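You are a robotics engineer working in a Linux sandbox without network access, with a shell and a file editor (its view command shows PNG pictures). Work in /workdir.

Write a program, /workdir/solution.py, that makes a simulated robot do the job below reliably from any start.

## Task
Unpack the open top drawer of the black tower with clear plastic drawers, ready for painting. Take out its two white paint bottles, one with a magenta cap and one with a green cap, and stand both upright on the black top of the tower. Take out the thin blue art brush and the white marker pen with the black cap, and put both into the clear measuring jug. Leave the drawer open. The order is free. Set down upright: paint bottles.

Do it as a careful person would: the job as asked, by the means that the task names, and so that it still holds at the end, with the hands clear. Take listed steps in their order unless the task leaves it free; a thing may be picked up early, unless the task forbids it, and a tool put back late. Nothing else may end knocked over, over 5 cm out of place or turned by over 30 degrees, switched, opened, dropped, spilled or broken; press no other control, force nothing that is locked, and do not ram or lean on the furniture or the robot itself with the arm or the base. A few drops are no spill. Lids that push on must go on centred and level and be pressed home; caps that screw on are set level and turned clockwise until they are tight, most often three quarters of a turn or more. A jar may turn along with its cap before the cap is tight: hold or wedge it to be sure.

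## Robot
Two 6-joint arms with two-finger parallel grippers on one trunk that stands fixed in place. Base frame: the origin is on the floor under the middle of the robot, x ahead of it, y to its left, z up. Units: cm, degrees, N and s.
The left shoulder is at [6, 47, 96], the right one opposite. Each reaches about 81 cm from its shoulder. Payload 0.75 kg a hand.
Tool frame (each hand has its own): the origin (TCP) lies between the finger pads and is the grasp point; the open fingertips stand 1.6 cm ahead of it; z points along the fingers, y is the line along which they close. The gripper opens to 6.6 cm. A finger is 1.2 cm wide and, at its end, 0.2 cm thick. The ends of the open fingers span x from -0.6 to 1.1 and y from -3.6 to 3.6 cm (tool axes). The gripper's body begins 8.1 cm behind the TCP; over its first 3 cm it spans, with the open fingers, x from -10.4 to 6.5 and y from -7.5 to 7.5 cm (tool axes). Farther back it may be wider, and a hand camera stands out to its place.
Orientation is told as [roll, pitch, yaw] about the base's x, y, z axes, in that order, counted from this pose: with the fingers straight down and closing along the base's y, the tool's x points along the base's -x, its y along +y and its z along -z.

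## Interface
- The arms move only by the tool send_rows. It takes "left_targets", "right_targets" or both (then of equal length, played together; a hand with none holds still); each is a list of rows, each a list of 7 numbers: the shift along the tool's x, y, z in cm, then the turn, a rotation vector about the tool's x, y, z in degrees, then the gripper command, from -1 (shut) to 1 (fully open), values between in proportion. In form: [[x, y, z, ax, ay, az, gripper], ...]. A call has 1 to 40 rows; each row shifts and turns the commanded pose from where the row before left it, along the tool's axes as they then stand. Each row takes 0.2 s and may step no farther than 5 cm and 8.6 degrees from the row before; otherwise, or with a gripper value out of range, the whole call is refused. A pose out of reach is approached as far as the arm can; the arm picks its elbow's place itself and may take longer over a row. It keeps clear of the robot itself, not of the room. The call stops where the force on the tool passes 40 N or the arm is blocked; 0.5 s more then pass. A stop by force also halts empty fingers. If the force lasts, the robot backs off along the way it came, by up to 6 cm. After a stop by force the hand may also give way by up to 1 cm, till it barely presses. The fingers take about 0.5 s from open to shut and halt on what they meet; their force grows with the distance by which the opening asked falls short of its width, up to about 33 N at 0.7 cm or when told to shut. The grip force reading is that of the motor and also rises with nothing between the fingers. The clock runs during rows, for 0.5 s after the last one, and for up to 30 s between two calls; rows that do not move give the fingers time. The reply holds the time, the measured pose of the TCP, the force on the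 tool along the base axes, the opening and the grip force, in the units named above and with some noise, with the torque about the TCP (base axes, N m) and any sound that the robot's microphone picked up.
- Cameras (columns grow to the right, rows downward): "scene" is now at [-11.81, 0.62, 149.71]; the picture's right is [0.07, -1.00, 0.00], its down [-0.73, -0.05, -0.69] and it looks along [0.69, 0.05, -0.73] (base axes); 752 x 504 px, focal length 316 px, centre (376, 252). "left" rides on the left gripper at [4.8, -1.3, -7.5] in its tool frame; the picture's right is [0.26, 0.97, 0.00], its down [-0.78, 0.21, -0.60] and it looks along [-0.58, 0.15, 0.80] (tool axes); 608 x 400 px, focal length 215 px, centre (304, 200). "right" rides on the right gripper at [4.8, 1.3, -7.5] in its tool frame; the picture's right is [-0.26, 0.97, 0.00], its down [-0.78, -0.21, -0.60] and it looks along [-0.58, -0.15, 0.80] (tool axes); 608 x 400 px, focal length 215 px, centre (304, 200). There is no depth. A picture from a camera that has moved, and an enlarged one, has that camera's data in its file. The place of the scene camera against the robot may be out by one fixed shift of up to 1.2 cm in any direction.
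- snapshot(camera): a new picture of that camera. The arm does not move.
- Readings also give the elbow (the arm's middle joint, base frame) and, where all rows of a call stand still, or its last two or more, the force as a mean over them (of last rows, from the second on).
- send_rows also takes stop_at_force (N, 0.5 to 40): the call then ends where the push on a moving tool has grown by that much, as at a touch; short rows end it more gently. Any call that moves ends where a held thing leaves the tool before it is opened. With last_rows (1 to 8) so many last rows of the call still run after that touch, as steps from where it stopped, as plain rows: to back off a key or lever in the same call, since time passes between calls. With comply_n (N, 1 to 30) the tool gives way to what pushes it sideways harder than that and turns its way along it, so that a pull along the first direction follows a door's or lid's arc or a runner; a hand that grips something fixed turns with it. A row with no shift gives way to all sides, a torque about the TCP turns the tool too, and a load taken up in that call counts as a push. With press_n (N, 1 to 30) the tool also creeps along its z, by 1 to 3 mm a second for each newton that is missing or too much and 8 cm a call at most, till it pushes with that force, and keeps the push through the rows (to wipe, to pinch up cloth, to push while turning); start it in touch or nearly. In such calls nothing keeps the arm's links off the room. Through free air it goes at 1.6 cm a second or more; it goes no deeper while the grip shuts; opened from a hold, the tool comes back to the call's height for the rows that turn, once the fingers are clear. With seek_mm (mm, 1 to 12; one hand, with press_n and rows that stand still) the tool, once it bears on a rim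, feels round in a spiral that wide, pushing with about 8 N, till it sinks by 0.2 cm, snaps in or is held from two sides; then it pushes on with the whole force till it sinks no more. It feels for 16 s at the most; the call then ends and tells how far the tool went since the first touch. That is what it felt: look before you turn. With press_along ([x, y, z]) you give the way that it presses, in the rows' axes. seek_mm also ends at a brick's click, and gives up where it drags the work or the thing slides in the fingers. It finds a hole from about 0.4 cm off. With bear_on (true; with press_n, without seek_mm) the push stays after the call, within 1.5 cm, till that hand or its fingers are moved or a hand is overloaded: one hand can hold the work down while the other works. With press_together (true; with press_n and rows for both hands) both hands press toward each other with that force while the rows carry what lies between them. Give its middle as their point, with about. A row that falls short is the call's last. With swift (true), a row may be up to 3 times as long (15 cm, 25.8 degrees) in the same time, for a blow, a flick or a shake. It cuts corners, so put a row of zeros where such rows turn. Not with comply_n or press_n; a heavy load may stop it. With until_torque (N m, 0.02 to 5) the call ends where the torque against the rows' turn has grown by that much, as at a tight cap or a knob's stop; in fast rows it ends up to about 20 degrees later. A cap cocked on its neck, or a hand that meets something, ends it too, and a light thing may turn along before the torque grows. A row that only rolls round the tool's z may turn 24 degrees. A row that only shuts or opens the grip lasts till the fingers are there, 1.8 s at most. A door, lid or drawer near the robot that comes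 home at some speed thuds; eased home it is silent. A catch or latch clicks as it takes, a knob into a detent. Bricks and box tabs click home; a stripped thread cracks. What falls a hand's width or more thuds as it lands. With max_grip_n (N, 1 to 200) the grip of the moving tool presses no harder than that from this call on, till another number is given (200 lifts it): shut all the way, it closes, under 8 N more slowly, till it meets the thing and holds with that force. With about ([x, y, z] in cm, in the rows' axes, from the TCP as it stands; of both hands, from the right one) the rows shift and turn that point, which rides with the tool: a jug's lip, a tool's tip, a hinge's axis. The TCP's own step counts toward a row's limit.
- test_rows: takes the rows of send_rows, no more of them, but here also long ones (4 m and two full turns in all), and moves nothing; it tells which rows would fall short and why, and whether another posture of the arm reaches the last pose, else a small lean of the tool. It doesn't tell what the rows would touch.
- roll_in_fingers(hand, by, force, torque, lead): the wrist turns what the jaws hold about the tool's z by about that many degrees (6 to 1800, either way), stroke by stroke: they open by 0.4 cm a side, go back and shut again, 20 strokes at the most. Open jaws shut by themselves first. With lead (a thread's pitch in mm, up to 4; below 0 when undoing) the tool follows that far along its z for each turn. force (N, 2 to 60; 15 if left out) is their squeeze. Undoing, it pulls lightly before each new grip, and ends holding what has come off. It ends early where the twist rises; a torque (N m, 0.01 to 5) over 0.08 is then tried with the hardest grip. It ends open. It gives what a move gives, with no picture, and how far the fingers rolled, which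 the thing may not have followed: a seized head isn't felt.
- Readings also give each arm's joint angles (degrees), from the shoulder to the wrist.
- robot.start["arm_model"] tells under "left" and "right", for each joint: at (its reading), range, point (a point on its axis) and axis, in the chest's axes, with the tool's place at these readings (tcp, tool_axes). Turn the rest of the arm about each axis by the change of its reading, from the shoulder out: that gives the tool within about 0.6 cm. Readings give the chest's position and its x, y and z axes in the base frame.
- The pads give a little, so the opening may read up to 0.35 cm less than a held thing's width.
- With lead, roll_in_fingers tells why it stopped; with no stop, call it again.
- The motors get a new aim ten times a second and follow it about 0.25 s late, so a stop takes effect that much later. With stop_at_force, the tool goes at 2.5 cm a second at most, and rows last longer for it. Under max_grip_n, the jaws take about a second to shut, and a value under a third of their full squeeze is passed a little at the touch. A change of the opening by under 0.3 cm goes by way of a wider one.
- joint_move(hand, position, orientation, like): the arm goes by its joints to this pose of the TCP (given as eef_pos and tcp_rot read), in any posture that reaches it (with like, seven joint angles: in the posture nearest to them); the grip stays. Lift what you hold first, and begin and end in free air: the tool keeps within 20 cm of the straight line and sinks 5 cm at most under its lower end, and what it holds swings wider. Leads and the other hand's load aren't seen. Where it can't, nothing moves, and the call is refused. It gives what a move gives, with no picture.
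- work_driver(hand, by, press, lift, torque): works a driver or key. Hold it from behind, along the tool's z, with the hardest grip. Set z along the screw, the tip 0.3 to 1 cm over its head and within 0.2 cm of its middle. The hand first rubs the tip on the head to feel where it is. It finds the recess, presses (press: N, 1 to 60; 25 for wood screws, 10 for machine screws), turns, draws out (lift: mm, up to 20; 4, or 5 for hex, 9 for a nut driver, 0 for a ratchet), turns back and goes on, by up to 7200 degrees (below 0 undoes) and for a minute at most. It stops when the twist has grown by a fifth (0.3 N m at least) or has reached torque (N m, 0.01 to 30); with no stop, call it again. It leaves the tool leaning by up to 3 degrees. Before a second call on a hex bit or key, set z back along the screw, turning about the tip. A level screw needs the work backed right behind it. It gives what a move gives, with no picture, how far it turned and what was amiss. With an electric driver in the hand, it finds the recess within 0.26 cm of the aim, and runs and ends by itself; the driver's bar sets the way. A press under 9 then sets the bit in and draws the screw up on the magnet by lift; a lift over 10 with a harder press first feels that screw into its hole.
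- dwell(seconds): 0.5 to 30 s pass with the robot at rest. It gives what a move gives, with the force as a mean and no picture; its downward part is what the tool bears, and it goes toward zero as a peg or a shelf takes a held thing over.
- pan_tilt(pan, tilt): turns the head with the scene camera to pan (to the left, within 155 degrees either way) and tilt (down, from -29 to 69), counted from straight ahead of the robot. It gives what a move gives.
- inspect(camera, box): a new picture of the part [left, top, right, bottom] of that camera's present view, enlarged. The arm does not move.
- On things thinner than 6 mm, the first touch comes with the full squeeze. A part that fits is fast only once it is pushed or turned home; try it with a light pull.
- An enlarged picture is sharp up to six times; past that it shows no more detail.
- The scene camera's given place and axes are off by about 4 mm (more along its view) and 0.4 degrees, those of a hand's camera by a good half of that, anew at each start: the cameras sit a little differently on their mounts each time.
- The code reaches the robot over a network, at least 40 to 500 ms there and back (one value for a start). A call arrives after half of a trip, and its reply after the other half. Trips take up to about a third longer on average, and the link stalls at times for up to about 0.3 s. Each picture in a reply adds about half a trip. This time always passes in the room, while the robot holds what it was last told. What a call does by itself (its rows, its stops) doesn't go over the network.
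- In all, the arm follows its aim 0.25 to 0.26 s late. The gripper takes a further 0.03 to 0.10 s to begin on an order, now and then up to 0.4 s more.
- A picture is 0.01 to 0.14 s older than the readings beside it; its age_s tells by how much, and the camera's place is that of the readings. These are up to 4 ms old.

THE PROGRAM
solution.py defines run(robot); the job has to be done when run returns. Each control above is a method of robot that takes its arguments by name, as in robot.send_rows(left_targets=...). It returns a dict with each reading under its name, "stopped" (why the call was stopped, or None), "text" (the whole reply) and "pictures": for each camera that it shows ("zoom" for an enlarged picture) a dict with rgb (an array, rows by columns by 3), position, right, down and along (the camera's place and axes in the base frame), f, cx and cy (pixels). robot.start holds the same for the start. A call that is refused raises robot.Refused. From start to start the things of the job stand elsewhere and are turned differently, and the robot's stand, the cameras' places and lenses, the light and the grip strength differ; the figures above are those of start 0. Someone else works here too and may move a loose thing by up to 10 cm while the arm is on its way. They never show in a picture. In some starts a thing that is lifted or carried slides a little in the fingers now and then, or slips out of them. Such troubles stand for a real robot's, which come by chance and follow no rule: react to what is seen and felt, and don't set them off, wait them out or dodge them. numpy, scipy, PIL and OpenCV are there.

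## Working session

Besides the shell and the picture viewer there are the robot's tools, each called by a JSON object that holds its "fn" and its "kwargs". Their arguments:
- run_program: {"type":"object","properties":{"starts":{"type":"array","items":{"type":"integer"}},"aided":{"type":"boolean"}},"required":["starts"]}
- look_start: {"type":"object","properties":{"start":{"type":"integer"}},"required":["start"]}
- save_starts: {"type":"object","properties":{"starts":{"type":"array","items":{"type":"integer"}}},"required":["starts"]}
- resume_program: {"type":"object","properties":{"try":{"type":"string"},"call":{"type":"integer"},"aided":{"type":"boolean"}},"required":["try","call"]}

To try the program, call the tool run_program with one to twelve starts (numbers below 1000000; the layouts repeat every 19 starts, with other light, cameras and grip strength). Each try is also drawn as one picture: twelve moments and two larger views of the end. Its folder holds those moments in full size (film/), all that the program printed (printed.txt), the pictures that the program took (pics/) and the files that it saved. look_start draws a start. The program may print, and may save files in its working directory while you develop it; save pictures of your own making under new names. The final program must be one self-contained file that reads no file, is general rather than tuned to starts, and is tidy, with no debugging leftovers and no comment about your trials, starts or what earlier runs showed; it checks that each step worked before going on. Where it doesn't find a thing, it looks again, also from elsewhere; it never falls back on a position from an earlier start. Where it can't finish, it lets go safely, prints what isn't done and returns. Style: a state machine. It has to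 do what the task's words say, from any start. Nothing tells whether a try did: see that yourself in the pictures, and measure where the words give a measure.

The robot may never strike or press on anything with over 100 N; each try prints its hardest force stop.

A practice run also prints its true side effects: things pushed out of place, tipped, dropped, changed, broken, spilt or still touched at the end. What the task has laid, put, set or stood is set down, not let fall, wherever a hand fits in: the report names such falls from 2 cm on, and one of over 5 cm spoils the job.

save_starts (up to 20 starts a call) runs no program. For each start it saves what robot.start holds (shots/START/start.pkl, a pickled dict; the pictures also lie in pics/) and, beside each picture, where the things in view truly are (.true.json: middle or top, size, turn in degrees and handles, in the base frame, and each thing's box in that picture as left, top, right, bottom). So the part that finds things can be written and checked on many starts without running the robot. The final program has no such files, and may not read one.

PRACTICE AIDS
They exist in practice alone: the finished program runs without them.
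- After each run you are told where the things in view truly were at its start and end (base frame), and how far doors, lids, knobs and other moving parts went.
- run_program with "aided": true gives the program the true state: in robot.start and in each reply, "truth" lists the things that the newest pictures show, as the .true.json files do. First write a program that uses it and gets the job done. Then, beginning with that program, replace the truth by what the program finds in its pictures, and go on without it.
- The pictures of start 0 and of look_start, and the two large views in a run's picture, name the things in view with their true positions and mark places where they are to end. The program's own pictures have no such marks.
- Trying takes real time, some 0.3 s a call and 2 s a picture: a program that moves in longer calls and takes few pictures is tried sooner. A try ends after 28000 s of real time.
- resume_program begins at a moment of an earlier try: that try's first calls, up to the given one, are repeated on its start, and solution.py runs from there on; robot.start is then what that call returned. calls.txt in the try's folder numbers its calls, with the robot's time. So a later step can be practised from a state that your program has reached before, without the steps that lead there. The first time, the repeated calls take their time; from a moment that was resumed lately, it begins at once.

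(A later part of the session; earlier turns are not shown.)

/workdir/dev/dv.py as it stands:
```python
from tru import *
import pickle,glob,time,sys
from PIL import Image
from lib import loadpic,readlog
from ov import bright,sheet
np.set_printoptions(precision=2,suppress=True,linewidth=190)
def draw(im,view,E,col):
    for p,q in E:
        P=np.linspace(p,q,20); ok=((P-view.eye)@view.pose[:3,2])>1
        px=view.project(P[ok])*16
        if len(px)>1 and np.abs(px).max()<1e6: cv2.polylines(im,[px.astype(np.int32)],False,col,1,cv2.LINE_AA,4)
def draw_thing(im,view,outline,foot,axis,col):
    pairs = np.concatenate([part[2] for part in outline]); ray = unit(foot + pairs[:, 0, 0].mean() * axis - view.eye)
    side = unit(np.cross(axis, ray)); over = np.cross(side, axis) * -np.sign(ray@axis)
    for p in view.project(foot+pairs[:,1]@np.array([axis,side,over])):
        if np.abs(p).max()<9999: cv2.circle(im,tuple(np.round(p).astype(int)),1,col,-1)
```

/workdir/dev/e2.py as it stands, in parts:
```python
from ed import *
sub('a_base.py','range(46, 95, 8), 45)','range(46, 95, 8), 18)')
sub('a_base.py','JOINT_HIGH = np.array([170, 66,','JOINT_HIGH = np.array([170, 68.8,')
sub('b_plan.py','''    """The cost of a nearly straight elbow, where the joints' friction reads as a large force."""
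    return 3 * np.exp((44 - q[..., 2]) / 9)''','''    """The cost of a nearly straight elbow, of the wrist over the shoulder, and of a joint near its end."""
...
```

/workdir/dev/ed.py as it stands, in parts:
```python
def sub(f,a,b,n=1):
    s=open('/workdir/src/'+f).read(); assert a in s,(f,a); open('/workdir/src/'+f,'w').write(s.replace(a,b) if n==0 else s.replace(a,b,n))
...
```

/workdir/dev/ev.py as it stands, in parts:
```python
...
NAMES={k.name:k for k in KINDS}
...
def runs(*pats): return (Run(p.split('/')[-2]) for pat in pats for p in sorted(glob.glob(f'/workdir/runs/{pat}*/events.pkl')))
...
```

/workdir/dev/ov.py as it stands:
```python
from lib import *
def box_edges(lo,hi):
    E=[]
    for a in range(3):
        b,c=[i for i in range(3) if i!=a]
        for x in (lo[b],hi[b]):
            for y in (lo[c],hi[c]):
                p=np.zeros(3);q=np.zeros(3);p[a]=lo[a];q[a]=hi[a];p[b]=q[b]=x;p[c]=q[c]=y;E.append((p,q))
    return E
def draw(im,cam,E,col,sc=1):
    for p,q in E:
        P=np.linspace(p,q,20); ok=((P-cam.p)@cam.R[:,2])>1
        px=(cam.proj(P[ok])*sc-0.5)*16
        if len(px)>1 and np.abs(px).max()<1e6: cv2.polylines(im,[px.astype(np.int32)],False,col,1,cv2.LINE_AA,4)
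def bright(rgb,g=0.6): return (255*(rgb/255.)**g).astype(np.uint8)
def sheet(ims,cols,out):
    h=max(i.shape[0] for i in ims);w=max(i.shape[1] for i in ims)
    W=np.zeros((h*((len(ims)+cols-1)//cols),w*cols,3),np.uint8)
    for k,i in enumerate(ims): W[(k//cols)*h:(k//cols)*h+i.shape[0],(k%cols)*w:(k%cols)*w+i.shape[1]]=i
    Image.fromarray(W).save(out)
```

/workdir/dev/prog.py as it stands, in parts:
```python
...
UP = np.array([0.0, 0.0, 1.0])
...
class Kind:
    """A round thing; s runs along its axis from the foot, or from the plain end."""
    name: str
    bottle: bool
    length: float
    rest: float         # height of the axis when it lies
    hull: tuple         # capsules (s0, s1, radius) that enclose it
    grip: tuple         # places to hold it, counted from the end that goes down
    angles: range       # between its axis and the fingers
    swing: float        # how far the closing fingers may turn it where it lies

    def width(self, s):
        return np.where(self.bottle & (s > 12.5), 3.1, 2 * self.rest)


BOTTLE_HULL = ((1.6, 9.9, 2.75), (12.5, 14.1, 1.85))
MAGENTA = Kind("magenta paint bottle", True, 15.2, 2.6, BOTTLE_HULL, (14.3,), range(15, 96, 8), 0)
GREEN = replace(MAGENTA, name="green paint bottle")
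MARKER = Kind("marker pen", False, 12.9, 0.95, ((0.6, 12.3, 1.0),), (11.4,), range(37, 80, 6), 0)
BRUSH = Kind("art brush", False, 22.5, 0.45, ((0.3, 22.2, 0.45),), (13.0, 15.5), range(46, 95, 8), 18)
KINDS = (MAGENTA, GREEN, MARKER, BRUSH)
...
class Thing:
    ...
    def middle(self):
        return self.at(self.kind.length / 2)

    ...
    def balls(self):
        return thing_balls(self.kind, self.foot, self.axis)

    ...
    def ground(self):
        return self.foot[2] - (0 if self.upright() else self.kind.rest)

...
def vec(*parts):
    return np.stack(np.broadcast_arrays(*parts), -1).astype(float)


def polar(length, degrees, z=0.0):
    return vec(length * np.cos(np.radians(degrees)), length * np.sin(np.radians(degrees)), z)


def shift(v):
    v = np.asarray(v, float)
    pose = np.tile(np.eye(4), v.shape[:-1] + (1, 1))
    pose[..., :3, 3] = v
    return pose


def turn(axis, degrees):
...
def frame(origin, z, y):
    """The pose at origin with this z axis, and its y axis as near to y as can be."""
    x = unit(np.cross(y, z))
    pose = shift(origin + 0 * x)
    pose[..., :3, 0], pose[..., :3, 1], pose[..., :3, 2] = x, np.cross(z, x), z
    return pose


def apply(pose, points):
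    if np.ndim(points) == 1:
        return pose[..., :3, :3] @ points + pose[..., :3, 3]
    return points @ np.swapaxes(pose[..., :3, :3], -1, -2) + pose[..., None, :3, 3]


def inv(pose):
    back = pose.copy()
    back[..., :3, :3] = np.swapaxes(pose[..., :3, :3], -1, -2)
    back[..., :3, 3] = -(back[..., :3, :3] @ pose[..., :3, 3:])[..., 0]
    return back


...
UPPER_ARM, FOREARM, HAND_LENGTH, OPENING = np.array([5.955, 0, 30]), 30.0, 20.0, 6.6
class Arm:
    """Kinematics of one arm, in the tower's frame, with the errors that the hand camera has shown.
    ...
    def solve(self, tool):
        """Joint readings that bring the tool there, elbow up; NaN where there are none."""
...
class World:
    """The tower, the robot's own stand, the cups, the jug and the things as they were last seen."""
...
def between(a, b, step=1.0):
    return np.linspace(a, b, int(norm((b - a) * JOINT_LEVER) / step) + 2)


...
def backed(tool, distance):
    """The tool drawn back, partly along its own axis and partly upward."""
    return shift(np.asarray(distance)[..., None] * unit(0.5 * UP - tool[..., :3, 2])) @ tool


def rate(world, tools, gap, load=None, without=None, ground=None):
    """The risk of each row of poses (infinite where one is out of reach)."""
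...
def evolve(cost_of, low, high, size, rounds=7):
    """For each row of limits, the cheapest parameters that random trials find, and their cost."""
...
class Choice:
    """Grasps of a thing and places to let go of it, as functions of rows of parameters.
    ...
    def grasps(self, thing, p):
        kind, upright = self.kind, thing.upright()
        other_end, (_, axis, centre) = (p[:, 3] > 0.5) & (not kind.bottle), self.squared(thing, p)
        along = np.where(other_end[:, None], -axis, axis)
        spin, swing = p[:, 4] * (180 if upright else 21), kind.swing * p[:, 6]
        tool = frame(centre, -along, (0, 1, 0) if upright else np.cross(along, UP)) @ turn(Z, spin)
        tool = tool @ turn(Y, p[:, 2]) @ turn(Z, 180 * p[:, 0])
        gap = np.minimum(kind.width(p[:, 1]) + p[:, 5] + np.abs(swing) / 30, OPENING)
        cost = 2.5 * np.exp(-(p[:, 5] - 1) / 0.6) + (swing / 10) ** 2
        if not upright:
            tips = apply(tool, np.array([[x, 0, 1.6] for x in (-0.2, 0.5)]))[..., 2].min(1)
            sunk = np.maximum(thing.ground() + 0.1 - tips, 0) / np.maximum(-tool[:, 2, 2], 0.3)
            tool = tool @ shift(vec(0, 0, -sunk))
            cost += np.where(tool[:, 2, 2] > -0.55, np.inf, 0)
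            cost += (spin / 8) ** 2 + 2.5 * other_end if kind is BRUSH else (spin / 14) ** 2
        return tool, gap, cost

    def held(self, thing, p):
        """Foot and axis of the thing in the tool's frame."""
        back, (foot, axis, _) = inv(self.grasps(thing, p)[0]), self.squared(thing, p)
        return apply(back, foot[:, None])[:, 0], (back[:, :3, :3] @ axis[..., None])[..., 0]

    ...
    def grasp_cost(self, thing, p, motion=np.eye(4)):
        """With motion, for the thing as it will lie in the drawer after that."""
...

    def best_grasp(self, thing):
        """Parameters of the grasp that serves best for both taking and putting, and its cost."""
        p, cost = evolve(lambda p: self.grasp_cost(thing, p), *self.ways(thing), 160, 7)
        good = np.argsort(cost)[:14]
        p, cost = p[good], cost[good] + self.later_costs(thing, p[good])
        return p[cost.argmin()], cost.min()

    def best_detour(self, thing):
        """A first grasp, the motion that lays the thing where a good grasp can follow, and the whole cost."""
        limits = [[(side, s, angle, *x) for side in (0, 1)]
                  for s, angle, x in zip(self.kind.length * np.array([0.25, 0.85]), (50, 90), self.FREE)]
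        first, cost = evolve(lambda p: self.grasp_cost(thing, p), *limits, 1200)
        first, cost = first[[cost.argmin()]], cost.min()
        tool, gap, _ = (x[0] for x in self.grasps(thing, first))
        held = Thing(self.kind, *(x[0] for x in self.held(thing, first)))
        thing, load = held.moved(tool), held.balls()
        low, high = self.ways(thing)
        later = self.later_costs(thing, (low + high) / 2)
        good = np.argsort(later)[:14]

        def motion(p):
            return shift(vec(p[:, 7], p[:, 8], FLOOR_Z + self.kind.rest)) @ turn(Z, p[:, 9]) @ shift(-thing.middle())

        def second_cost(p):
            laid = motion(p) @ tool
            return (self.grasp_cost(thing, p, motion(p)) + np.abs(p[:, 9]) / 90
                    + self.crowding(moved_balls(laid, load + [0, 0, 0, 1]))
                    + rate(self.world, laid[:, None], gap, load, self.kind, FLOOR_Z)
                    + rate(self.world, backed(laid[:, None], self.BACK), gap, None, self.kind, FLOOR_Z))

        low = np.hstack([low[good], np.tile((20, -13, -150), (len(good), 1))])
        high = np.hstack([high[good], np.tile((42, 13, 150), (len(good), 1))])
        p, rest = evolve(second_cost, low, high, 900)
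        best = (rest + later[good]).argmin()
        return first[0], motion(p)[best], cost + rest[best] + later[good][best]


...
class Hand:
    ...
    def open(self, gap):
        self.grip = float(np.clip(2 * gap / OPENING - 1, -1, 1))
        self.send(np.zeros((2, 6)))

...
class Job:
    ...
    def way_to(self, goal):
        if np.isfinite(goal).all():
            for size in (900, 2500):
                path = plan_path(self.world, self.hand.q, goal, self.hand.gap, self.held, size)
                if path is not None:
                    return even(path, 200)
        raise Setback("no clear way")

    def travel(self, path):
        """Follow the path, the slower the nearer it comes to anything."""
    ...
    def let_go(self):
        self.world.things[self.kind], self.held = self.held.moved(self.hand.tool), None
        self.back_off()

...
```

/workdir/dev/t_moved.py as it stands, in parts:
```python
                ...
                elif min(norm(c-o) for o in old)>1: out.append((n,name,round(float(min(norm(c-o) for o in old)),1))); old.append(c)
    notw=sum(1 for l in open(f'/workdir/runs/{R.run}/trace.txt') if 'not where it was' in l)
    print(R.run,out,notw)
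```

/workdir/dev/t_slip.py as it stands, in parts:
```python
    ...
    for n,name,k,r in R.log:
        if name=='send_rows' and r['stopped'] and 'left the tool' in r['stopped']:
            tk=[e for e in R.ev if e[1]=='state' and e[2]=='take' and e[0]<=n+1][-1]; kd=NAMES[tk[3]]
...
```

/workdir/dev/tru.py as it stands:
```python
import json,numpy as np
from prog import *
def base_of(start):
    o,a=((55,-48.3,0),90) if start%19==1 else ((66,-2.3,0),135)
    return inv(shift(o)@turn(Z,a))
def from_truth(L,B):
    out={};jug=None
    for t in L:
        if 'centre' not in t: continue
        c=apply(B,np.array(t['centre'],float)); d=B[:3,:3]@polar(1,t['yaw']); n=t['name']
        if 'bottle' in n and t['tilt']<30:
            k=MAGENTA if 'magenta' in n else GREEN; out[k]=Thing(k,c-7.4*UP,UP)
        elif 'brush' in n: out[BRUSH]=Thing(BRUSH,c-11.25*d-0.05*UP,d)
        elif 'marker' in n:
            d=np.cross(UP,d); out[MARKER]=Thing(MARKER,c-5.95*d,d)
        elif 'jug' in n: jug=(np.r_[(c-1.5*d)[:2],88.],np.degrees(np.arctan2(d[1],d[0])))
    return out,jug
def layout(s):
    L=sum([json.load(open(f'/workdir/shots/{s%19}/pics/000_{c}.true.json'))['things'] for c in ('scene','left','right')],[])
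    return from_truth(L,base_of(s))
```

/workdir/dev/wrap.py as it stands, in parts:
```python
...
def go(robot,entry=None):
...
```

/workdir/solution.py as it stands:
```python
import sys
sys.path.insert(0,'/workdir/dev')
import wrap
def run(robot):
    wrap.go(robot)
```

View /workdir/runs/027_start240/film.png

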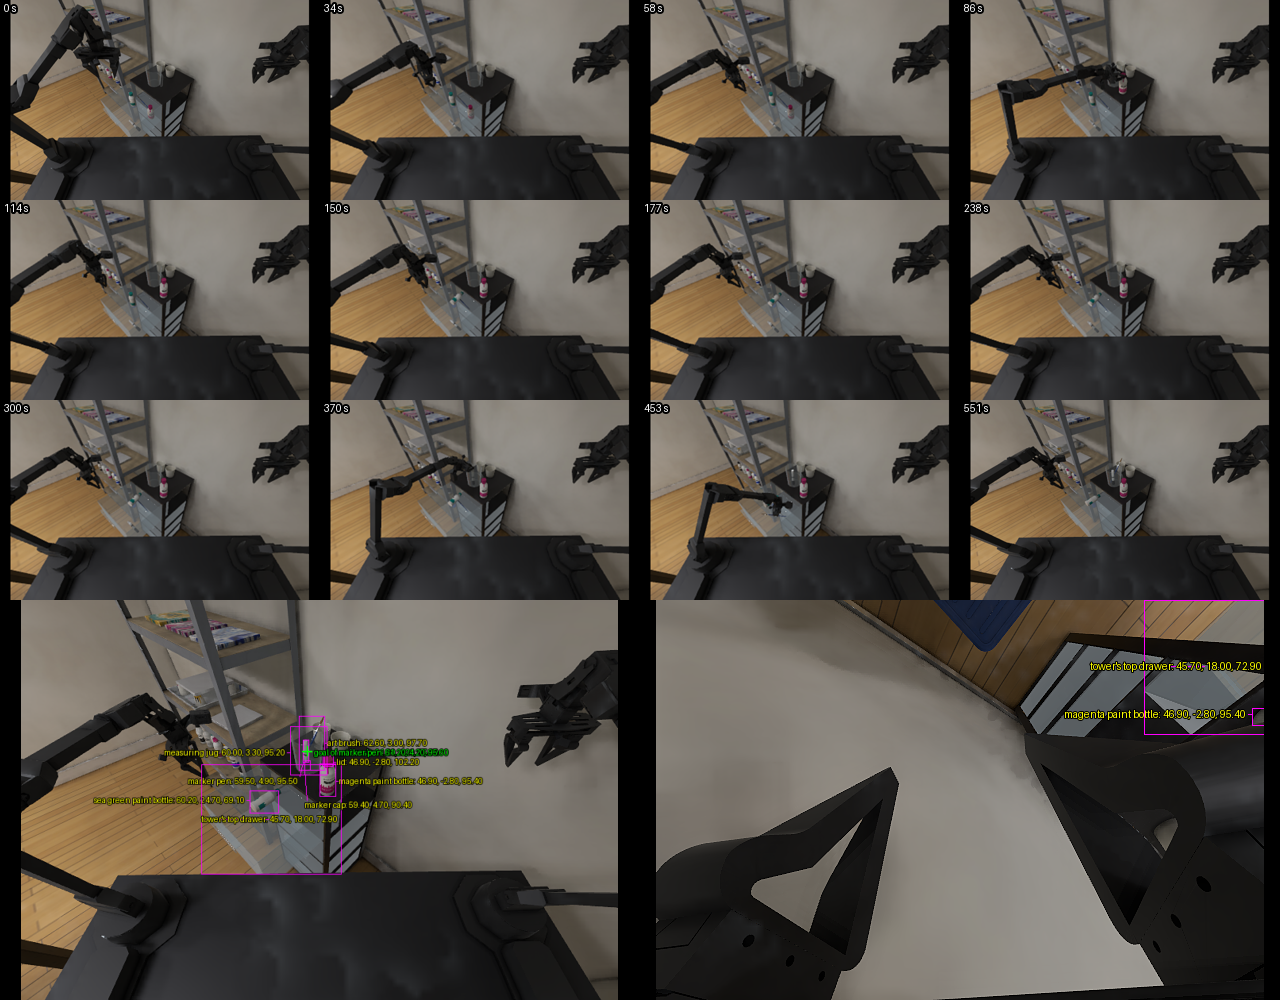

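```bash
cd /workdir/dev; cat t_slip.py; cat > t_lyb.py <<'E'
from ev import *
n=0
for R in runs(*sys.argv[1:]):
    n+=1
    tr=open(f'/workdir/runs/{R.run}/trace.txt').read().split('\n'); kind=None
    for i,l in enumerate(tr):
        if '] == ' in l: kind=' '.join(l.split()[3:])
        if 'PRINT' in l and 'left' in l and ('left the' in l) and 'bottle' in kind:
            c=int(l[1:l.index(']')]); k=NAMES[kind]
            st=[e for e in R.ev if e[1]=='state' and e[2]=='survey' and e[0]>c][0]
            t=st[4].get(kind); z=[e for e in R.ev if e[1]=='state' and e[0]<=c][-1][8][:3,3]
            cost=[x for x in tr[i:] if 'best_grasp' in x][:1]
            print(R.run,kind[:5],l.split()[2],'tcp',z.round(1),'->',t and (Thing(k,*t).middle().round(1),t[1].round(2)),cost and cost[0].split('cost')[1])
print(n)
E
python3 t_lyb.py 01 02
```

```text
from ev import *
np.set_printoptions(precision=1,suppress=True,linewidth=200)
for R in runs(*sys.argv[1:]):
    h='right' if R.start%19==1 else 'left'; arm=Arm(h,R.B)
    for n,name,k,r in R.log:
        if name=='send_rows' and r['stopped'] and 'left the tool' in r['stopped']:
            tk=[e for e in R.ev if e[1]=='state' and e[2]=='take' and e[0]<=n+1][-1]; kd=NAMES[tk[3]]
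            g=[(m,x[h+'_grip_width']) for m,nm,kk,x in R.log if nm=='send_rows' and tk[0]-3<=m<=n]
            t=[x['time_s'] for m,nm,kk,x in R.log if m in(tk[0],n)]
            T=truth_at(R,n+4)[0][kd]
            print(R.start,n,kd.name[:7],'tcp',arm.tool(arm.joints(r))[:3,3],'gaps',[b for a,b in g],'dt %.0f'%(t[-1]-t[0]),'then',T.middle(),T.axis,'y',tk[8][2,1].round(2),[l for l in r['text'].split('\n') if 'thud' in l or 'sound' in l])
012_start16 green carry: tcp [ 31.8 -10.3  93.9] -> (array([ 39.4, -12. ,  74.1]), array([0., 0., 1.]))  2.1
012_start17 green carry: tcp [27.9 -0.6 92.7] -> (array([28.8, -3.1, 74.1]), array([0., 0., 1.]))  2.7
013_start18 green take: tcp [25.5 -9.7 83.6] -> None  3.9
013_start18 green survey: tcp [25.6 -9.8 84.1] -> (array([25.8, -9.5, 74.1]), array([0., 0., 1.]))  3.9
013_start36 green carry: tcp [27.6 -0.8 93.2] -> (array([ 21.6, -10.5,  69.1]), array([-0.63, -0.78,  0.  ]))  12.5
013_start36 green take: tcp [22.3 -9.4 72.9] -> (array([19.9, -9.2, 69.1]), array([-0.56, -0.83,  0.  ]))  15.2
013_start36 green carry: tcp [ 26.9 -11.8  93.6] -> (array([29.1, -0. , 69.1]), array([0.15, 0.99, 0.  ]))  4.5
013_start39 green carry: tcp [29.3 -7.  96.3] -> (array([27. , -9.2, 74.1]), array([0., 0., 1.]))  1.2
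013_start39 green take: tcp [27.2 -9.5 83.5] -> None  1.1
013_start39 green survey: tcp [27.2 -9.5 83.6] -> (array([27. , -9.1, 74.1]), array([0., 0., 1.]))  1.1
013_start39 green carry: tcp [ 27.9 -10.3  96.1] -> (array([ 27.5, -10.4,  74.1]), array([0., 0., 1.]))  1.3
017_start30 magen take: tcp [29.8  9.7 83.5] -> None  0.9
017_start30 magen survey: tcp [29.8  9.7 83.7] -> (array([29.8, 10. , 74.1]), array([0., 0., 1.]))  0.9
017_start39 green carry: tcp [28.2 -6.8 94.2] -> (array([25.7, -8.9, 74.1]), array([0., 0., 1.]))  1.7
017_start39 green carry: tcp [ 27.5  -9.1 102.9] -> (array([ 29.3, -10.4,  74.1]), array([0., 0., 1.]))  0.9
021_start96 green take: tcp [26.1 -7.9 83.3] -> (array([25.8, -7.6, 74.1]), array([0., 0., 1.]))  1.5
023_start201 magen carry: tcp [27.7  6.5 95.9] -> (array([29.9,  9.5, 74.1]), array([0., 0., 1.]))  1.2
023_start201 green carry: tcp [ 31.1 -10.4  98.1] -> (array([34.9, -8.2, 74.1]), array([0., 0., 1.]))  3.1
023_start211 green carry: tcp [ 36.7 -11.5  88.4] -> (array([ 41.8, -10.1,  74.1]), array([0., 0., 1.]))  4.8
024_start215 magen take: tcp [24.  13.2 84. ] -> None  2.9
024_start215 magen survey: tcp [24.2 13.1 83.9] -> (array([24.3, 13.4, 74.1]), array([0., 0., 1.]))  2.9
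024_start217 magen take: tcp [27.5 13.6 84.2] -> (array([27.5, 13.5, 74.1]), array([0., 0., 1.]))  1.9
024_start219 green carry: tcp [29.5 -9.9 94.2] -> (array([ 33. , -10.7,  74.1]), array([0., 0., 1.]))  1.5
027_start235 magen carry: tcp [26.7  6.5 96.9] -> (array([26.9, 10.8, 74.1]), array([0., 0., 1.]))  0.9
027_start235 magen take: tcp [26.6 10.9 83.9] -> (array([26.8, 11.1, 74.1]), array([0., 0., 1.]))  0.9
027_start240 green carry: tcp [ 25.9 -10.4  95.2] -> (array([ 18.3, -14.4,  69.1]), array([-0.98, -0.22,  0.  ]))  inf
96
```

```bash
cd /workdir/dev; cat dv.py | head -40; cat t_pull.py
```

```text
from tru import *
import pickle,glob,time,sys
from PIL import Image
from lib import loadpic,readlog
from ov import bright,sheet
np.set_printoptions(precision=2,suppress=True,linewidth=190)
def draw(im,view,E,col):
    for p,q in E:
        P=np.linspace(p,q,20); ok=((P-view.eye)@view.pose[:3,2])>1
        px=view.project(P[ok])*16
        if len(px)>1 and np.abs(px).max()<1e6: cv2.polylines(im,[px.astype(np.int32)],False,col,1,cv2.LINE_AA,4)
def draw_thing(im,view,outline,foot,axis,col):
    pairs = np.concatenate([part[2] for part in outline]); ray = unit(foot + pairs[:, 0, 0].mean() * axis - view.eye)
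    side = unit(np.cross(axis, ray)); over = np.cross(side, axis) * -np.sign(ray@axis)
    for p in view.project(foot+pairs[:,1]@np.array([axis,side,over])):
        if np.abs(p).max()<9999: cv2.circle(im,tuple(np.round(p).astype(int)),1,col,-1)
from tru import *
import sys,prog
np.set_printoptions(precision=2,suppress=True,linewidth=200)
for s in map(int,sys.argv[1:]):
    things,jug=layout(s); out=[]
    for pull in (0,2.1):
        arm=Arm('right' if s%19==1 else 'left',base_of(s)); w=World(arm,OPEN_FRONT+pull); w.jug=jug[0]; w.handles=[jug[1]]; w.cups=[vec(-8.7,1,88),vec(-8.7,-10,88)]
        b=things[BRUSH].moved(shift([pull,0,0])); w.things={BRUSH:b}
        c=Choice(w,BRUSH,None); p,cost=c.best_grasp(b); t=c.grasps(b,p[None])[0][0]
        o='pull %.1f cost %.1f s %.0f ang %.0f end %d spin %.0f swing %.0f roll %.0f'%(pull,cost,p[1],p[2],p[3]>.5,p[4]*24,p[6]*18,np.degrees(np.arcsin(t[2,1])))
        if cost>10:
            p,m,whole=c.best_detour(b); t=c.grasps(b,p[None])[0][0]
            o+=' | detour %.1f (first %.1f) s %.0f ang %.0f spin %.0f swing %.0f roll %.0f'%(whole,c.grasp_cost(b,p[None])[0],p[1],p[2],p[4]*24,p[6]*18,np.degrees(np.arcsin(t[2,1])))
        print(s,o,flush=True)
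        if cost<12: break
```

```bash
cd /workdir/dev; cp prog.py prog_old.py; python3 - <<'E'
from ed import *
between('b_plan.py','        spin, swing = p[:, 4]','        return tool, gap, cost','''        spin, swing = p[:, 4] * (180 if upright else kind.spin), kind.swing * p[:, 6]
        tool = frame(centre, -along, (0, 1, 0) if upright else np.cross(along, UP)) @ turn(Z, spin)
        tool = tool @ turn(Y, p[:, 2]) @ turn(Z, 180 * p[:, 0])
        gap = np.minimum(kind.width(p[:, 1]) + p[:, 5] + np.abs(swing) / 30, OPENING)
        cost = 2.5 * np.exp(-(p[:, 5] - 1) / 0.6) + (swing / 10) ** 2
        if not upright:
            tips = apply(tool, np.array([[x, 0, 1.6] for x in (-0.2, 0.5)]))[..., 2].min(1)
            tips -= kind.bottle * gap / 2 * np.abs(tool[:, 2, 1])
            sunk = np.maximum(thing.ground() + 0.1 - tips, 0) / np.maximum(-tool[:, 2, 2], 0.3)
            tool = tool @ shift(vec(0, 0, -sunk))
            cost += np.where(tool[:, 2, 2] > -0.55, np.inf, 0) + kind.bottle * 8 * sunk ** 4
            cost += (spin / 8) ** 2 + 2.5 * other_end if kind is BRUSH else 2.2 * p[:, 4] ** 2
''')
sub('a_base.py','''    swing: float        # how far the closing fingers may turn it where it lies
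''','''    spin: float         # how far the hand may lean sideways over it where it lies
    swing: float        # how far the closing fingers may turn it there
''')
sub('a_base.py','range(15, 96, 8), 0)','range(15, 96, 8), 50, 0)')
sub('a_base.py','range(37, 80, 6), 0)','range(37, 80, 6), 21, 0)')
sub('a_base.py','range(46, 95, 8), 18)','range(46, 95, 8), 21, 18)')
sub('b_plan.py','''        limits = [[(side, s, angle, *x) for side in (0, 1)]
                  for s, angle, x in zip(self.kind.length * np.array([0.25, 0.85]), (50, 90), self.FREE)]
''','''        spans = [((2.5, 45), (9.5, 135)), ((13.6, 25), (14.4, 115))]
        spans = spans if self.kind.bottle else [((0.25 * self.kind.length, 50), (0.85 * self.kind.length, 90))]
        limits = [[(side, *span[end], *self.FREE[end]) for side in (0, 1) for span in spans] for end in (0, 1)]
''')
E
python3 build.py; cat > t_lying.py <<'E'
import sys,importlib,numpy as np
from tru import base_of
P=importlib.import_module(sys.argv[1]); np.set_printoptions(precision=1,suppress=True,linewidth=200)
rng=np.random.default_rng(1); poses=[]
for wall in (-1,1):
    for x in (19,25,31,38):
        for yaw in (0,180): poses.append((x,wall*15,yaw))
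for x in (12.7,44.2):
    for y in (-9,0,9):
        for yaw in (90,270): poses.append((x,y,yaw))
poses+=[(18.3,-14.4,192)]
while len(poses)<45:
    x,y,yaw=rng.uniform(12,44),rng.uniform(-15,15),rng.uniform(0,360); a=P.polar(7.6,yaw)
    if x-abs(a[0])>11 and x+abs(a[0])<46 and abs(y)+abs(a[1])<16.5: poses.append((x,y,yaw))
for x,y,yaw in poses:
    o='%.0f %.0f %.0f:'%(x,y,yaw)
    for pull in (0,2.1):
        arm=P.Arm('left',base_of(0)); w=P.World(arm,P.OPEN_FRONT+pull); w.jug=P.vec(8,0,88); w.handles=[90]; w.cups=[P.vec(-8.7,1,88),P.vec(-8.7,-10,88)]
        a=P.polar(1,yaw); b=P.Thing(P.GREEN,P.vec(x+pull,y,69.1)-7.6*a,a); w.things={P.GREEN:b}
        c=P.Choice(w,P.GREEN,lambda p:2*np.exp((np.abs(p[...,:2]).max(-1)-15)/1.2)); p,cost=c.best_grasp(b)
        if cost>12 and x<22.5 and not pull: continue
        o+=' pull %.0f cost %.1f s %.0f ang %.0f spin %.2f'%(pull,cost,p[1],p[2],p[4])
        if cost>10:
            p,m,whole=c.best_detour(b)
            o+=' | detour %.1f (first %.1f) s %.0f ang %.0f spin %.2f room %.1f'%(whole,c.grasp_cost(b,p[None])[0],p[1],p[2],p[4],p[5])
        break
    print(o,flush=True)
E
(OMP_NUM_THREADS=1 python3 t_lying.py prog_old > /tmp/old.txt 2>&1 &) ; OMP_NUM_THREADS=1 timeout 560 python3 t_lying.py prog > /tmp/new.txt 2>&1; paste -d'\n' /tmp/old.txt /tmp/new.txt
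```

```text
1678 lines
19 -15 0: pull 2 cost 88.4 s 8 ang 79 spin 0.33 | detour 86.4 (first 84.3) s 12 ang 88 spin 0.32 room 2.7
19 -15 0: pull 2 cost 31.0 s 8 ang 63 spin 0.79 | detour 16.8 (first 12.5) s 14 ang 70 spin 0.99 room 1.7
19 -15 180: pull 2 cost 90.3 s 6 ang 95 spin -0.32 | detour 191.5 (first 189.4) s 4 ang 88 spin -1.00 room 1.2
19 -15 180: pull 2 cost 37.0 s 6 ang 95 spin -0.77 | detour 32.0 (first 29.4) s 2 ang 94 spin -0.68 room 3.1
25 -15 0: pull 0 cost 86.3 s 8 ang 87 spin 0.32 | detour 85.6 (first 83.4) s 12 ang 90 spin 0.32 room 2.5
25 -15 0: pull 0 cost 30.8 s 8 ang 63 spin 0.79 | detour 16.8 (first 12.6) s 14 ang 80 spin 1.00 room 1.7
25 -15 180: pull 0 cost 86.3 s 6 ang 87 spin -0.32 | detour 85.9 (first 83.3) s 4 ang 90 spin -0.32 room 3.2
25 -15 180: pull 0 cost 30.9 s 6 ang 95 spin -0.68 | detour 18.6 (first 14.5) s 14 ang 113 spin -0.95 room 1.8
31 -15 0: pull 0 cost 84.6 s 8 ang 87 spin 0.32 | detour 84.7 (first 82.7) s 8 ang 90 spin 0.32 room 3.0
31 -15 0: pull 0 cost 29.7 s 8 ang 87 spin 0.68 | detour 16.5 (first 12.6) s 14 ang 102 spin 1.00 room 1.7
31 -15 180: pull 0 cost 85.5 s 6 ang 87 spin -0.32 | detour 84.9 (first 82.6) s 4 ang 90 spin -0.32 room 3.0
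31 -15 180: pull 0 cost 30.1 s 6 ang 87 spin -0.68 | detour 17.3 (first 12.8) s 14 ang 107 spin -1.00 room 1.7
38 -15 0: pull 0 cost 85.0 s 8 ang 87 spin 0.32 | detour 84.7 (first 82.7) s 7 ang 90 spin 0.32 room 2.8
38 -15 0: pull 0 cost 29.8 s 6 ang 87 spin 0.68 | detour 27.1 (first 21.7) s 14 ang 115 spin 1.00 room 1.9
38 -15 180: pull 0 cost 85.2 s 8 ang 87 spin -0.32 | detour 84.9 (first 82.8) s 7 ang 90 spin -0.32 room 2.6
38 -15 180: pull 0 cost 30.0 s 8 ang 87 spin -0.68 | detour 16.6 (first 12.6) s 14 ang 99 spin -1.00 room 1.6
19 15 0: pull 2 cost 94.7 s 8 ang 71 spin 0.09 | detour 90.7 (first 88.6) s 12 ang 71 spin -0.34 room 2.7
19 15 0: pull 2 cost 30.9 s 8 ang 63 spin -0.79 | detour 17.0 (first 12.5) s 14 ang 70 spin -0.99 room 1.7
19 15 180: pull 2 cost 178.1 s 6 ang 95 spin -0.16 | detour 179.6 (first 177.5) s 4 ang 82 spin 0.83 room 1.2
19 15 180: pull 2 cost 31.7 s 6 ang 95 spin 0.68 | detour 31.1 (first 28.6) s 2 ang 91 spin 0.68 room 2.9
25 15 0: pull 0 cost 92.3 s 8 ang 71 spin 0.09 | detour 80.6 (first 78.5) s 13 ang 89 spin -0.51 room 1.2
25 15 0: pull 0 cost 30.2 s 8 ang 87 spin -0.68 | detour 16.9 (first 12.6) s 14 ang 79 spin -1.00 room 1.6
25 15 180: pull 0 cost 111.5 s 6 ang 95 spin -0.10 | detour 93.6 (first 91.4) s 4 ang 77 spin -0.08 room 2.9
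25 15 180: pull 0 cost 30.6 s 6 ang 95 spin 0.68 | detour 18.4 (first 14.3) s 14 ang 113 spin 0.94 room 1.8
31 15 0: pull 0 cost 85.5 s 8 ang 87 spin -0.32 | detour 84.9 (first 82.8) s 8 ang 90 spin -0.32 room 2.3
31 15 0: pull 0 cost 29.8 s 8 ang 87 spin -0.68 | detour 16.8 (first 12.6) s 14 ang 102 spin -1.00 room 1.6
31 15 180: pull 0 cost 86.8 s 6 ang 87 spin 0.32 | detour 85.0 (first 82.8) s 4 ang 90 spin 0.32 room 2.4
31 15 180: pull 0 cost 30.3 s 8 ang 95 spin 0.68 | detour 17.4 (first 12.8) s 14 ang 107 spin 1.00 room 1.7
38 15 0: pull 0 cost 84.7 s 8 ang 87 spin -0.32 | detour 85.0 (first 82.6) s 4 ang 90 spin -0.32 room 3.2
38 15 0: pull 0 cost 29.8 s 6 ang 87 spin -0.68 | detour 27.4 (first 21.7) s 14 ang 115 spin -1.00 room 1.9
38 15 180: pull 0 cost 85.7 s 8 ang 87 spin 0.32 | detour 84.8 (first 82.7) s 9 ang 90 spin 0.32 room 3.0
38 15 180: pull 0 cost 29.9 s 8 ang 87 spin 0.68 | detour 16.9 (first 12.6) s 14 ang 99 spin 1.00 room 1.6
13 -9 90: pull 2 cost inf s 6 ang 15 spin 0.72 | detour 263.1 (first 260.9) s 13 ang 78 spin -1.00 room 1.2
13 -9 90: pull 2 cost 35.1 s 8 ang 55 spin -0.81 | detour 19.5 (first 13.9) s 14 ang 71 spin -1.00 room 1.7
13 -9 270: pull 2 cost inf s 6 ang 15 spin 0.34 | detour inf (first inf) s 9 ang 69 spin 0.10 room 2.5
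13 -9 270: pull 2 cost 51.1 s 6 ang 87 spin 0.61 | detour 32.2 (first 27.0) s 14 ang 115 spin 1.00 room 2.0
13 0 90: pull 2 cost 307.8 s 8 ang 79 spin -1.00 | detour 263.1 (first 260.9) s 13 ang 78 spin -1.00 room 1.3
13 0 90: pull 2 cost 33.9 s 6 ang 63 spin -0.80 | detour 18.2 (first 13.9) s 14 ang 103 spin -1.00 room 1.7
13 0 270: pull 2 cost 312.4 s 6 ang 79 spin 1.00 | detour 298.6 (first 296.4) s 5 ang 81 spin 1.00 room 1.3
13 0 270: pull 2 cost 37.7 s 6 ang 71 spin 0.68 | detour 19.4 (first 14.3) s 14 ang 111 spin 1.00 room 1.7
13 9 90: pull 2 cost 308.0 s 6 ang 79 spin -1.00 | detour 297.9 (first 295.5) s 4 ang 81 spin -1.00 room 1.3
13 9 90: pull 2 cost 48.6 s 6 ang 79 spin -0.61 | detour 31.5 (first 26.1) s 14 ang 115 spin -1.00 room 2.0
13 9 270: pull 2 cost 307.8 s 8 ang 79 spin 1.00 | detour 264.2 (first 262.2) s 13 ang 78 spin 1.00 room 1.2
13 9 270: pull 2 cost 36.6 s 6 ang 63 spin 0.78 | detour 18.7 (first 14.0) s 14 ang 76 spin 1.00 room 1.7
44 -9 90: pull 0 cost 93.6 s 6 ang 95 spin -0.08 | detour 84.6 (first 82.9) s 6 ang 90 spin 0.33 room 2.7
44 -9 90: pull 0 cost 30.2 s 8 ang 87 spin 0.68 | detour 17.9 (first 12.8) s 14 ang 69 spin 0.98 room 1.7
44 -9 270: pull 0 cost 91.5 s 8 ang 79 spin 0.09 | detour 84.7 (first 82.9) s 9 ang 90 spin -0.32 room 2.9
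44 -9 270: pull 0 cost 29.9 s 6 ang 87 spin -0.68 | detour 31.5 (first 25.4) s 14 ang 115 spin -1.00 room 1.9
44 0 90: pull 0 cost 190.6 s 8 ang 87 spin 1.00 | detour 132.4 (first 130.4) s 13 ang 90 spin 1.00 room 1.2
44 0 90: pull 0 cost 29.7 s 8 ang 87 spin 0.68 | detour 17.7 (first 12.9) s 14 ang 104 spin 0.99 room 1.7
44 0 270: pull 0 cost 190.6 s 8 ang 87 spin -1.00 | detour 132.5 (first 130.4) s 13 ang 90 spin -1.00 room 1.2
44 0 270: pull 0 cost 29.8 s 6 ang 87 spin -0.68 | detour 18.1 (first 12.9) s 14 ang 106 spin -0.98 room 1.7
44 9 90: pull 0 cost 89.8 s 8 ang 79 spin -0.09 | detour 84.5 (first 82.7) s 9 ang 90 spin 0.32 room 2.7
44 9 90: pull 0 cost 29.8 s 6 ang 87 spin 0.68 | detour 31.3 (first 25.0) s 14 ang 115 spin 1.00 room 1.9
44 9 270: pull 0 cost 93.3 s 6 ang 95 spin 0.08 | detour 84.5 (first 82.7) s 6 ang 90 spin -0.32 room 3.2
44 9 270: pull 0 cost 30.2 s 8 ang 87 spin -0.68 | detour 18.0 (first 12.9) s 14 ang 71 spin -0.98 room 1.7
18 -14 192: pull 2 cost 837.8 s 6 ang 95 spin -0.94 | detour inf (first inf) s 9 ang 61 spin 0.04 room 1.6
18 -14 192: pull 2 cost 773.5 s 6 ang 95 spin -0.47 | detour 13.9 (first 5.7) s 2 ang 132 spin -0.62 room 3.1
38 -3 198: pull 0 cost 1.2 s 8 ang 71 spin -0.00
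38 -3 198: pull 0 cost 1.2 s 8 ang 71 spin -0.01
23 9 109: pull 0 cost 5.6 s 6 ang 95 spin -0.10
23 9 109: pull 0 cost 4.5 s 6 ang 87 spin -0.48
27 -11 145: pull 0 cost 4.2 s 8 ang 79 spin -0.81
27 -11 145: pull 0 cost 2.5 s 6 ang 79 spin -0.42
19 -7 270: pull 2 cost 10.9 s 6 ang 79 spin 0.51 | detour 10.9 (first 9.0) s 4 ang 73 spin 0.55 room 3.3
19 -7 270: pull 2 cost 6.3 s 6 ang 87 spin 0.62
21 -0 353: pull 0 cost 2.1 s 8 ang 55 spin -0.37
21 -0 353: pull 0 cost 1.7 s 8 ang 55 spin -0.26
21 -10 349: pull 0 cost 6.9 s 8 ang 71 spin 0.78
21 -10 349: pull 0 cost 4.5 s 8 ang 71 spin 0.61
37 3 330: pull 0 cost 1.6 s 6 ang 87 spin -0.03
37 3 330: pull 0 cost 1.6 s 8 ang 87 spin -0.14
31 -7 302: pull 0 cost 1.5 s 6 ang 79 spin 0.05
31 -7 302: pull 0 cost 1.5 s 6 ang 79 spin 0.08
28 0 271: pull 0 cost 1.5 s 8 ang 79 spin 0.22
28 0 271: pull 0 cost 1.4 s 8 ang 79 spin 0.10
37 -9 289: pull 0 cost 2.8 s 8 ang 95 spin 0.04
37 -9 289: pull 0 cost 2.4 s 6 ang 95 spin -0.10
19 4 290: pull 0 cost 3.9 s 8 ang 55 spin 0.56
19 4 290: pull 0 cost 3.4 s 8 ang 55 spin 0.24

20 8 76: pull 0 cost 9.8 s 6 ang 71 spin -0.61

17 -4 114: pull 2 cost 12.4 s 6 ang 87 spin -0.67 | detour 5.4 (first 2.5) s 3 ang 106 spin -0.51 room 3.0

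34 -10 143: pull 0 cost 1.3 s 8 ang 71 spin -0.18

35 5 155: pull 0 cost 1.4 s 8 ang 79 spin -0.18

40 4 292: pull 0 cost 2.0 s 6 ang 79 spin -0.43
```

```bash
cd /workdir/dev; sed -n '/^class Rec/,/^def readlog/p' lib.py; sed -n 50,58p ../runs/027_start240/calls.txt | cut -c1-120
cat > sol_resume.py <<'E'
import sys
sys.path.insert(0,'/workdir/dev')
import wrap, prog
class Again:
    def __init__(s,r):
        s._r=r; s.start=dict(r.dwell(seconds=0.5)); s.start['pictures']={c:r.snapshot(camera=c)['pictures'][c] for c in ('scene','left','right')}
    def __getattr__(s,n): return getattr(s._r,n)
def run(robot):
    oi=prog.Job.__init__
    def init(s,r):
        oi(s,r); s.tries[prog.MARKER]=s.tries[prog.BRUSH]=99; s.lifted={prog.MAGENTA,prog.GREEN}
    prog.Job.__init__=init
    wrap.go(Again(robot))
E
cp sol_resume.py ../solution.py
```

```text
class Rec:
    """Records every call and reply (without pixels) in log.pkl."""
    def __init__(s,robot):
        s._r=robot; s.start=robot.start; s.Refused=robot.Refused; s._f=open('log.pkl','wb'); s._n=0; s._dump('start',{},robot.start)
    def _dump(s,n,k,r):
        r={a:b for a,b in r.items() if a!='pictures'}
        pickle.dump((s._n,n,k,r),s._f); s._f.flush()
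    def __getattr__(s,n):
        def f(**k):
            s._n+=1
            r=getattr(s._r,n)(**k); s._dump(n,k,r); return r
        return f
def readlog(run):
50 137.7 s send_rows
51 142.0 s send_rows
52 149.6 s send_rows
53 150.9 s send_rows
54 151.0 s inspect
55 151.2 s inspect
56 156.3 s send_rows
57 159.5 s send_rows
58 159.6 s snapshot
```

{"fn": "resume_program", "kwargs": {"try": "027_start240", "call": 55, "aided": true}}

```text
start 240: the program ran to its end; ended at 263 s after 42 calls; force stops 0; side effects: none; picture: runs/028_start240/film.png
truly, at the start (base frame, cm): magenta paint bottle middle [42.4, 7.1, 73.9], turned -70.0 degrees; plastic drawer tower top top [66.0, -2.3, 88.0], turned -135.0 degrees; sea green paint bottle middle [56.4, 24.0, 73.9], turned 175.0 degrees; art brush middle [58.0, 14.9, 67.0], turned 38.0 degrees; measuring jug middle [60.0, 3.3, 95.2], turned -143.0 degrees; marker pen middle [34.7, 20.5, 67.5], turned 135.0 degrees
truly, at the end (base frame, cm): magenta paint bottle middle [46.8, -2.8, 95.4], turned -66.0 degrees; sea green paint bottle middle [66.0, 16.3, 95.4], turned 111.0 degrees; art brush middle [58.0, 14.9, 67.0], turned 38.0 degrees; measuring jug middle [60.0, 3.3, 95.2], turned -143.0 degrees; marker pen middle [34.7, 20.5, 67.5], turned 135.0 degrees; lid middle [66.0, 16.3, 102.2], turned 111.0 degrees; tower's top drawer middle [45.6, 18.0, 72.9], slid to 27.99 (shut 0.0, open 30.4); lid middle [46.8, -2.8, 102.2], turned -66.0 degrees
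truly, parts that move: tower's top drawer slides from 0 (shut) to 304 (open) mm: 280 at the start, 279.9 to 280 on the way, 279.9 at the end; tower's second drawer slides from 0 (shut) to 304 (open) mm: 0 at the start, 0 to 0 on the way, 0 at the end
Not done: marker pen, art brush
```

```bash
cd /workdir/dev; cat > tr.sh <<'E'
#!/bin/bash
grep -v "calibrate\|find_jug\|find_in_jug\|find_upright\|marker\|art bru\|88.0 \[" ../runs/$1*/trace.txt | cut -c1-190
E
chmod +x tr.sh; ./tr.sh 028
```

```text
[0] == locate None
[1]    end locate tcp [ 43.84  -0.06 109.32] q [-29.8  -7.9  93.4  -5.8  86.7  20.4] gap 6.57 front 47.2 cpu 10.3
[1] == learn_arm None
[8]    end learn_arm tcp [ 41.32  15.45 126.2 ] q [-79.4 -10.9  76.3  44.6  85.7 150.8] gap 6.57 front 47.2 cpu 4.3
[8] == survey None
[11]    find_lying magenta 66.5 [1, 2] 0.20 [32.15 14.19 69.1 ] [1.   0.06 0.  ]
[11]    find_lying green p 66.5 [1, 2] 0.66 [29.11 -9.26 69.1 ] [-0.8  -0.61  0.  ]
[11]    end survey tcp [ 42.78   4.21 111.2 ] q [-39.8  -6.2  87.    0.1  91.6   6.2] gap 6.57 front 47.2 cpu 4.5
[11] == approach green paint bottle
[11]    best_grasp [ 1.   14.3  87.    0.5  -0.35  3.34  0.33] cost 1.7
[13]    end approach tcp [27.53 -7.34 84.2 ] q [ -49.4   47.9  103.   108.    75.  -154.2] gap 6.57 front 47.2 cpu 2.5
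[13] == take_aim green paint bottle
[14]    find_near green p [3] 0.67 [ 25.25 -12.31  66.67] [0. 0. 1.]
[14]    end take_aim tcp [27.41 -7.12 83.98] q [ -49.4   47.9  103.   108.    75.  -154.2] gap 6.57 front 47.2 cpu 0.2
[14] == take green paint bottle
[19]    end take tcp [ 25.27 -12.33  83.76] q [ -42.2   50.3   97.5  113.8   70.5 -152.6] gap 2.64 front 47.2 cpu 0.1 held [14.39  0.    0.67] [-1.   -0.   -0.05]
[19] == carry green paint bottle
[19]    best_put [  0.81  -0.81 -21.59  -0.16   0.49   1.06] cost 2.0
[20]    end carry tcp [ 23.67 -11.38 104.64] q [ -43.1   23.8   90.3   89.9   58.9 -110.2] gap 2.64 front 47.2 cpu 2.0 held [14.39  0.    0.67] [-1.   -0.   -0.05]
[20] == check_load green paint bottle
[22]    find_held green p [4, 5] 0.47 [25.37 -9.03 90.52] [-0.11 -0.15  0.98]
[22]    end check_load tcp [ 23.67 -11.38 104.64] q [ -43.1   23.8   90.3   89.9   58.9 -110.2] gap 2.64 front 47.2 cpu 1.0 held [14.41 -0.25 -0.05] [-1.    0.02 -0.01]
[22] == carry green paint bottle
[22]    best_put [  0.82  -0.82 -21.28   0.36   0.73   0.01] cost 1.9
[23]    end carry tcp [ 12.92 -13.27 106.57] q [ -18.6   33.8   77.  -120.7   34.5  125.4] gap 2.64 front 47.2 cpu 1.5 held [14.41 -0.25 -0.05] [-1.    0.02 -0.01]
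[23] == check_load green paint bottle
[25]    find_held green p [6, 7] 0.51 [ 12.13 -13.56  92.12] [0.05 0.   1.  ]
[25]    end check_load tcp [ 12.92 -13.27 106.57] q [ -18.6   33.8   77.  -120.7   34.5  125.4] gap 2.64 front 47.2 cpu 1.3 held [14.44 -0.01  0.96] [-1.    0.02 -0.06]
[25] == set_down green paint bottle
[31]    touch True from 104.58 to 102.58 tips 101.97 foot [ 12.92 -13.05  88.11]
[34]    end set_down tcp [ 18.7  -12.99 105.16] q [ -15.5   24.9   93.  -121.    39.   129. ] gap 5.24 front 47.2 cpu 0.1
[34] == survey green paint bottle
[38]    find_lying magenta 66.5 [8, 9] 0.23 [ 24.52 -16.86  69.1 ] [-1.    0.02  0.  ]
[38]    find_lying green p 66.5 [8, 9] 0.23 [ 24.9  -15.66  69.1 ] [-1.    0.01  0.  ]
[38]    end survey tcp [ 46.84 -13.03 105.51] q [  3.2   3.   91.3 -27.   91.4  64.2] gap 6.59 front 47.2 cpu 4.2
```

```bash
cd /workdir/dev; cat > sol_lying.py <<'E'
import sys
sys.path.insert(0,'/workdir/dev')
import wrap, prog, numpy as np
from prog import *
def run(robot):
    J=prog.Job; oi=J.__init__; oc=J.carry; spoiled=set()
    rng=np.random.default_rng(int(abs(robot.start['left_eef_pos'][0]*1000+robot.start['right_eef_pos'][1]*77))%99991)
    def init(s,r):
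        oi(s,r); s.tries[MARKER]=s.tries[BRUSH]=99
    def carry(s):
        if s.kind in spoiled: return oc(s)
        spoiled.add(s.kind); w=s.world; held=s.held
        for _ in range(40):
            wall=rng.integers(4); yaw=rng.choice([0,180])+90*(wall>1)+rng.normal()*3
            mid=[(rng.uniform(19,38),-14.2),(rng.uniform(19,38),14.2),(w.front-3.8,rng.uniform(-9,9)),(w.front-33.6,rng.uniform(-9,9))][wall]
            a=polar(1,yaw)
            def tools(p):
                foot=vec(mid[0]+p[:,1],mid[1]+p[:,2],69.6+p[:,3])-7.6*a
                return frame(foot,a,UP)@turn(Z,p[:,0])@inv(frame(held.foot,held.axis,(0,1,0)))
            def cost(p):
                t=tools(p)[:,None]
                return rate(w,t,5.0,held.balls(),s.kind)*.5+rate(w,backed(t,np.array([3.,6.5])),5.3,None,s.kind)*.5+p[:,3]*.6+np.hypot(p[:,1],p[:,2])*2
            p,c=evolve(cost,(-180,-3,-3,0),(180,3,3,8),1500)
            if c[0]<14:
                try: path=s.way_to(s.arm.solve(tools(p)[0])); break
                except Setback: pass
        else: return oc(s)
        prog.print('spoil',mid,yaw,p,c)
        s.travel(path); s.let_go(); s.tries[s.kind]=0
        return s.survey
    carry.__name__='carry'
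    J.__init__=init; J.carry=carry
    wrap.go(robot)
E
cp sol_lying.py ../solution.py
```

```text
(no output)
```

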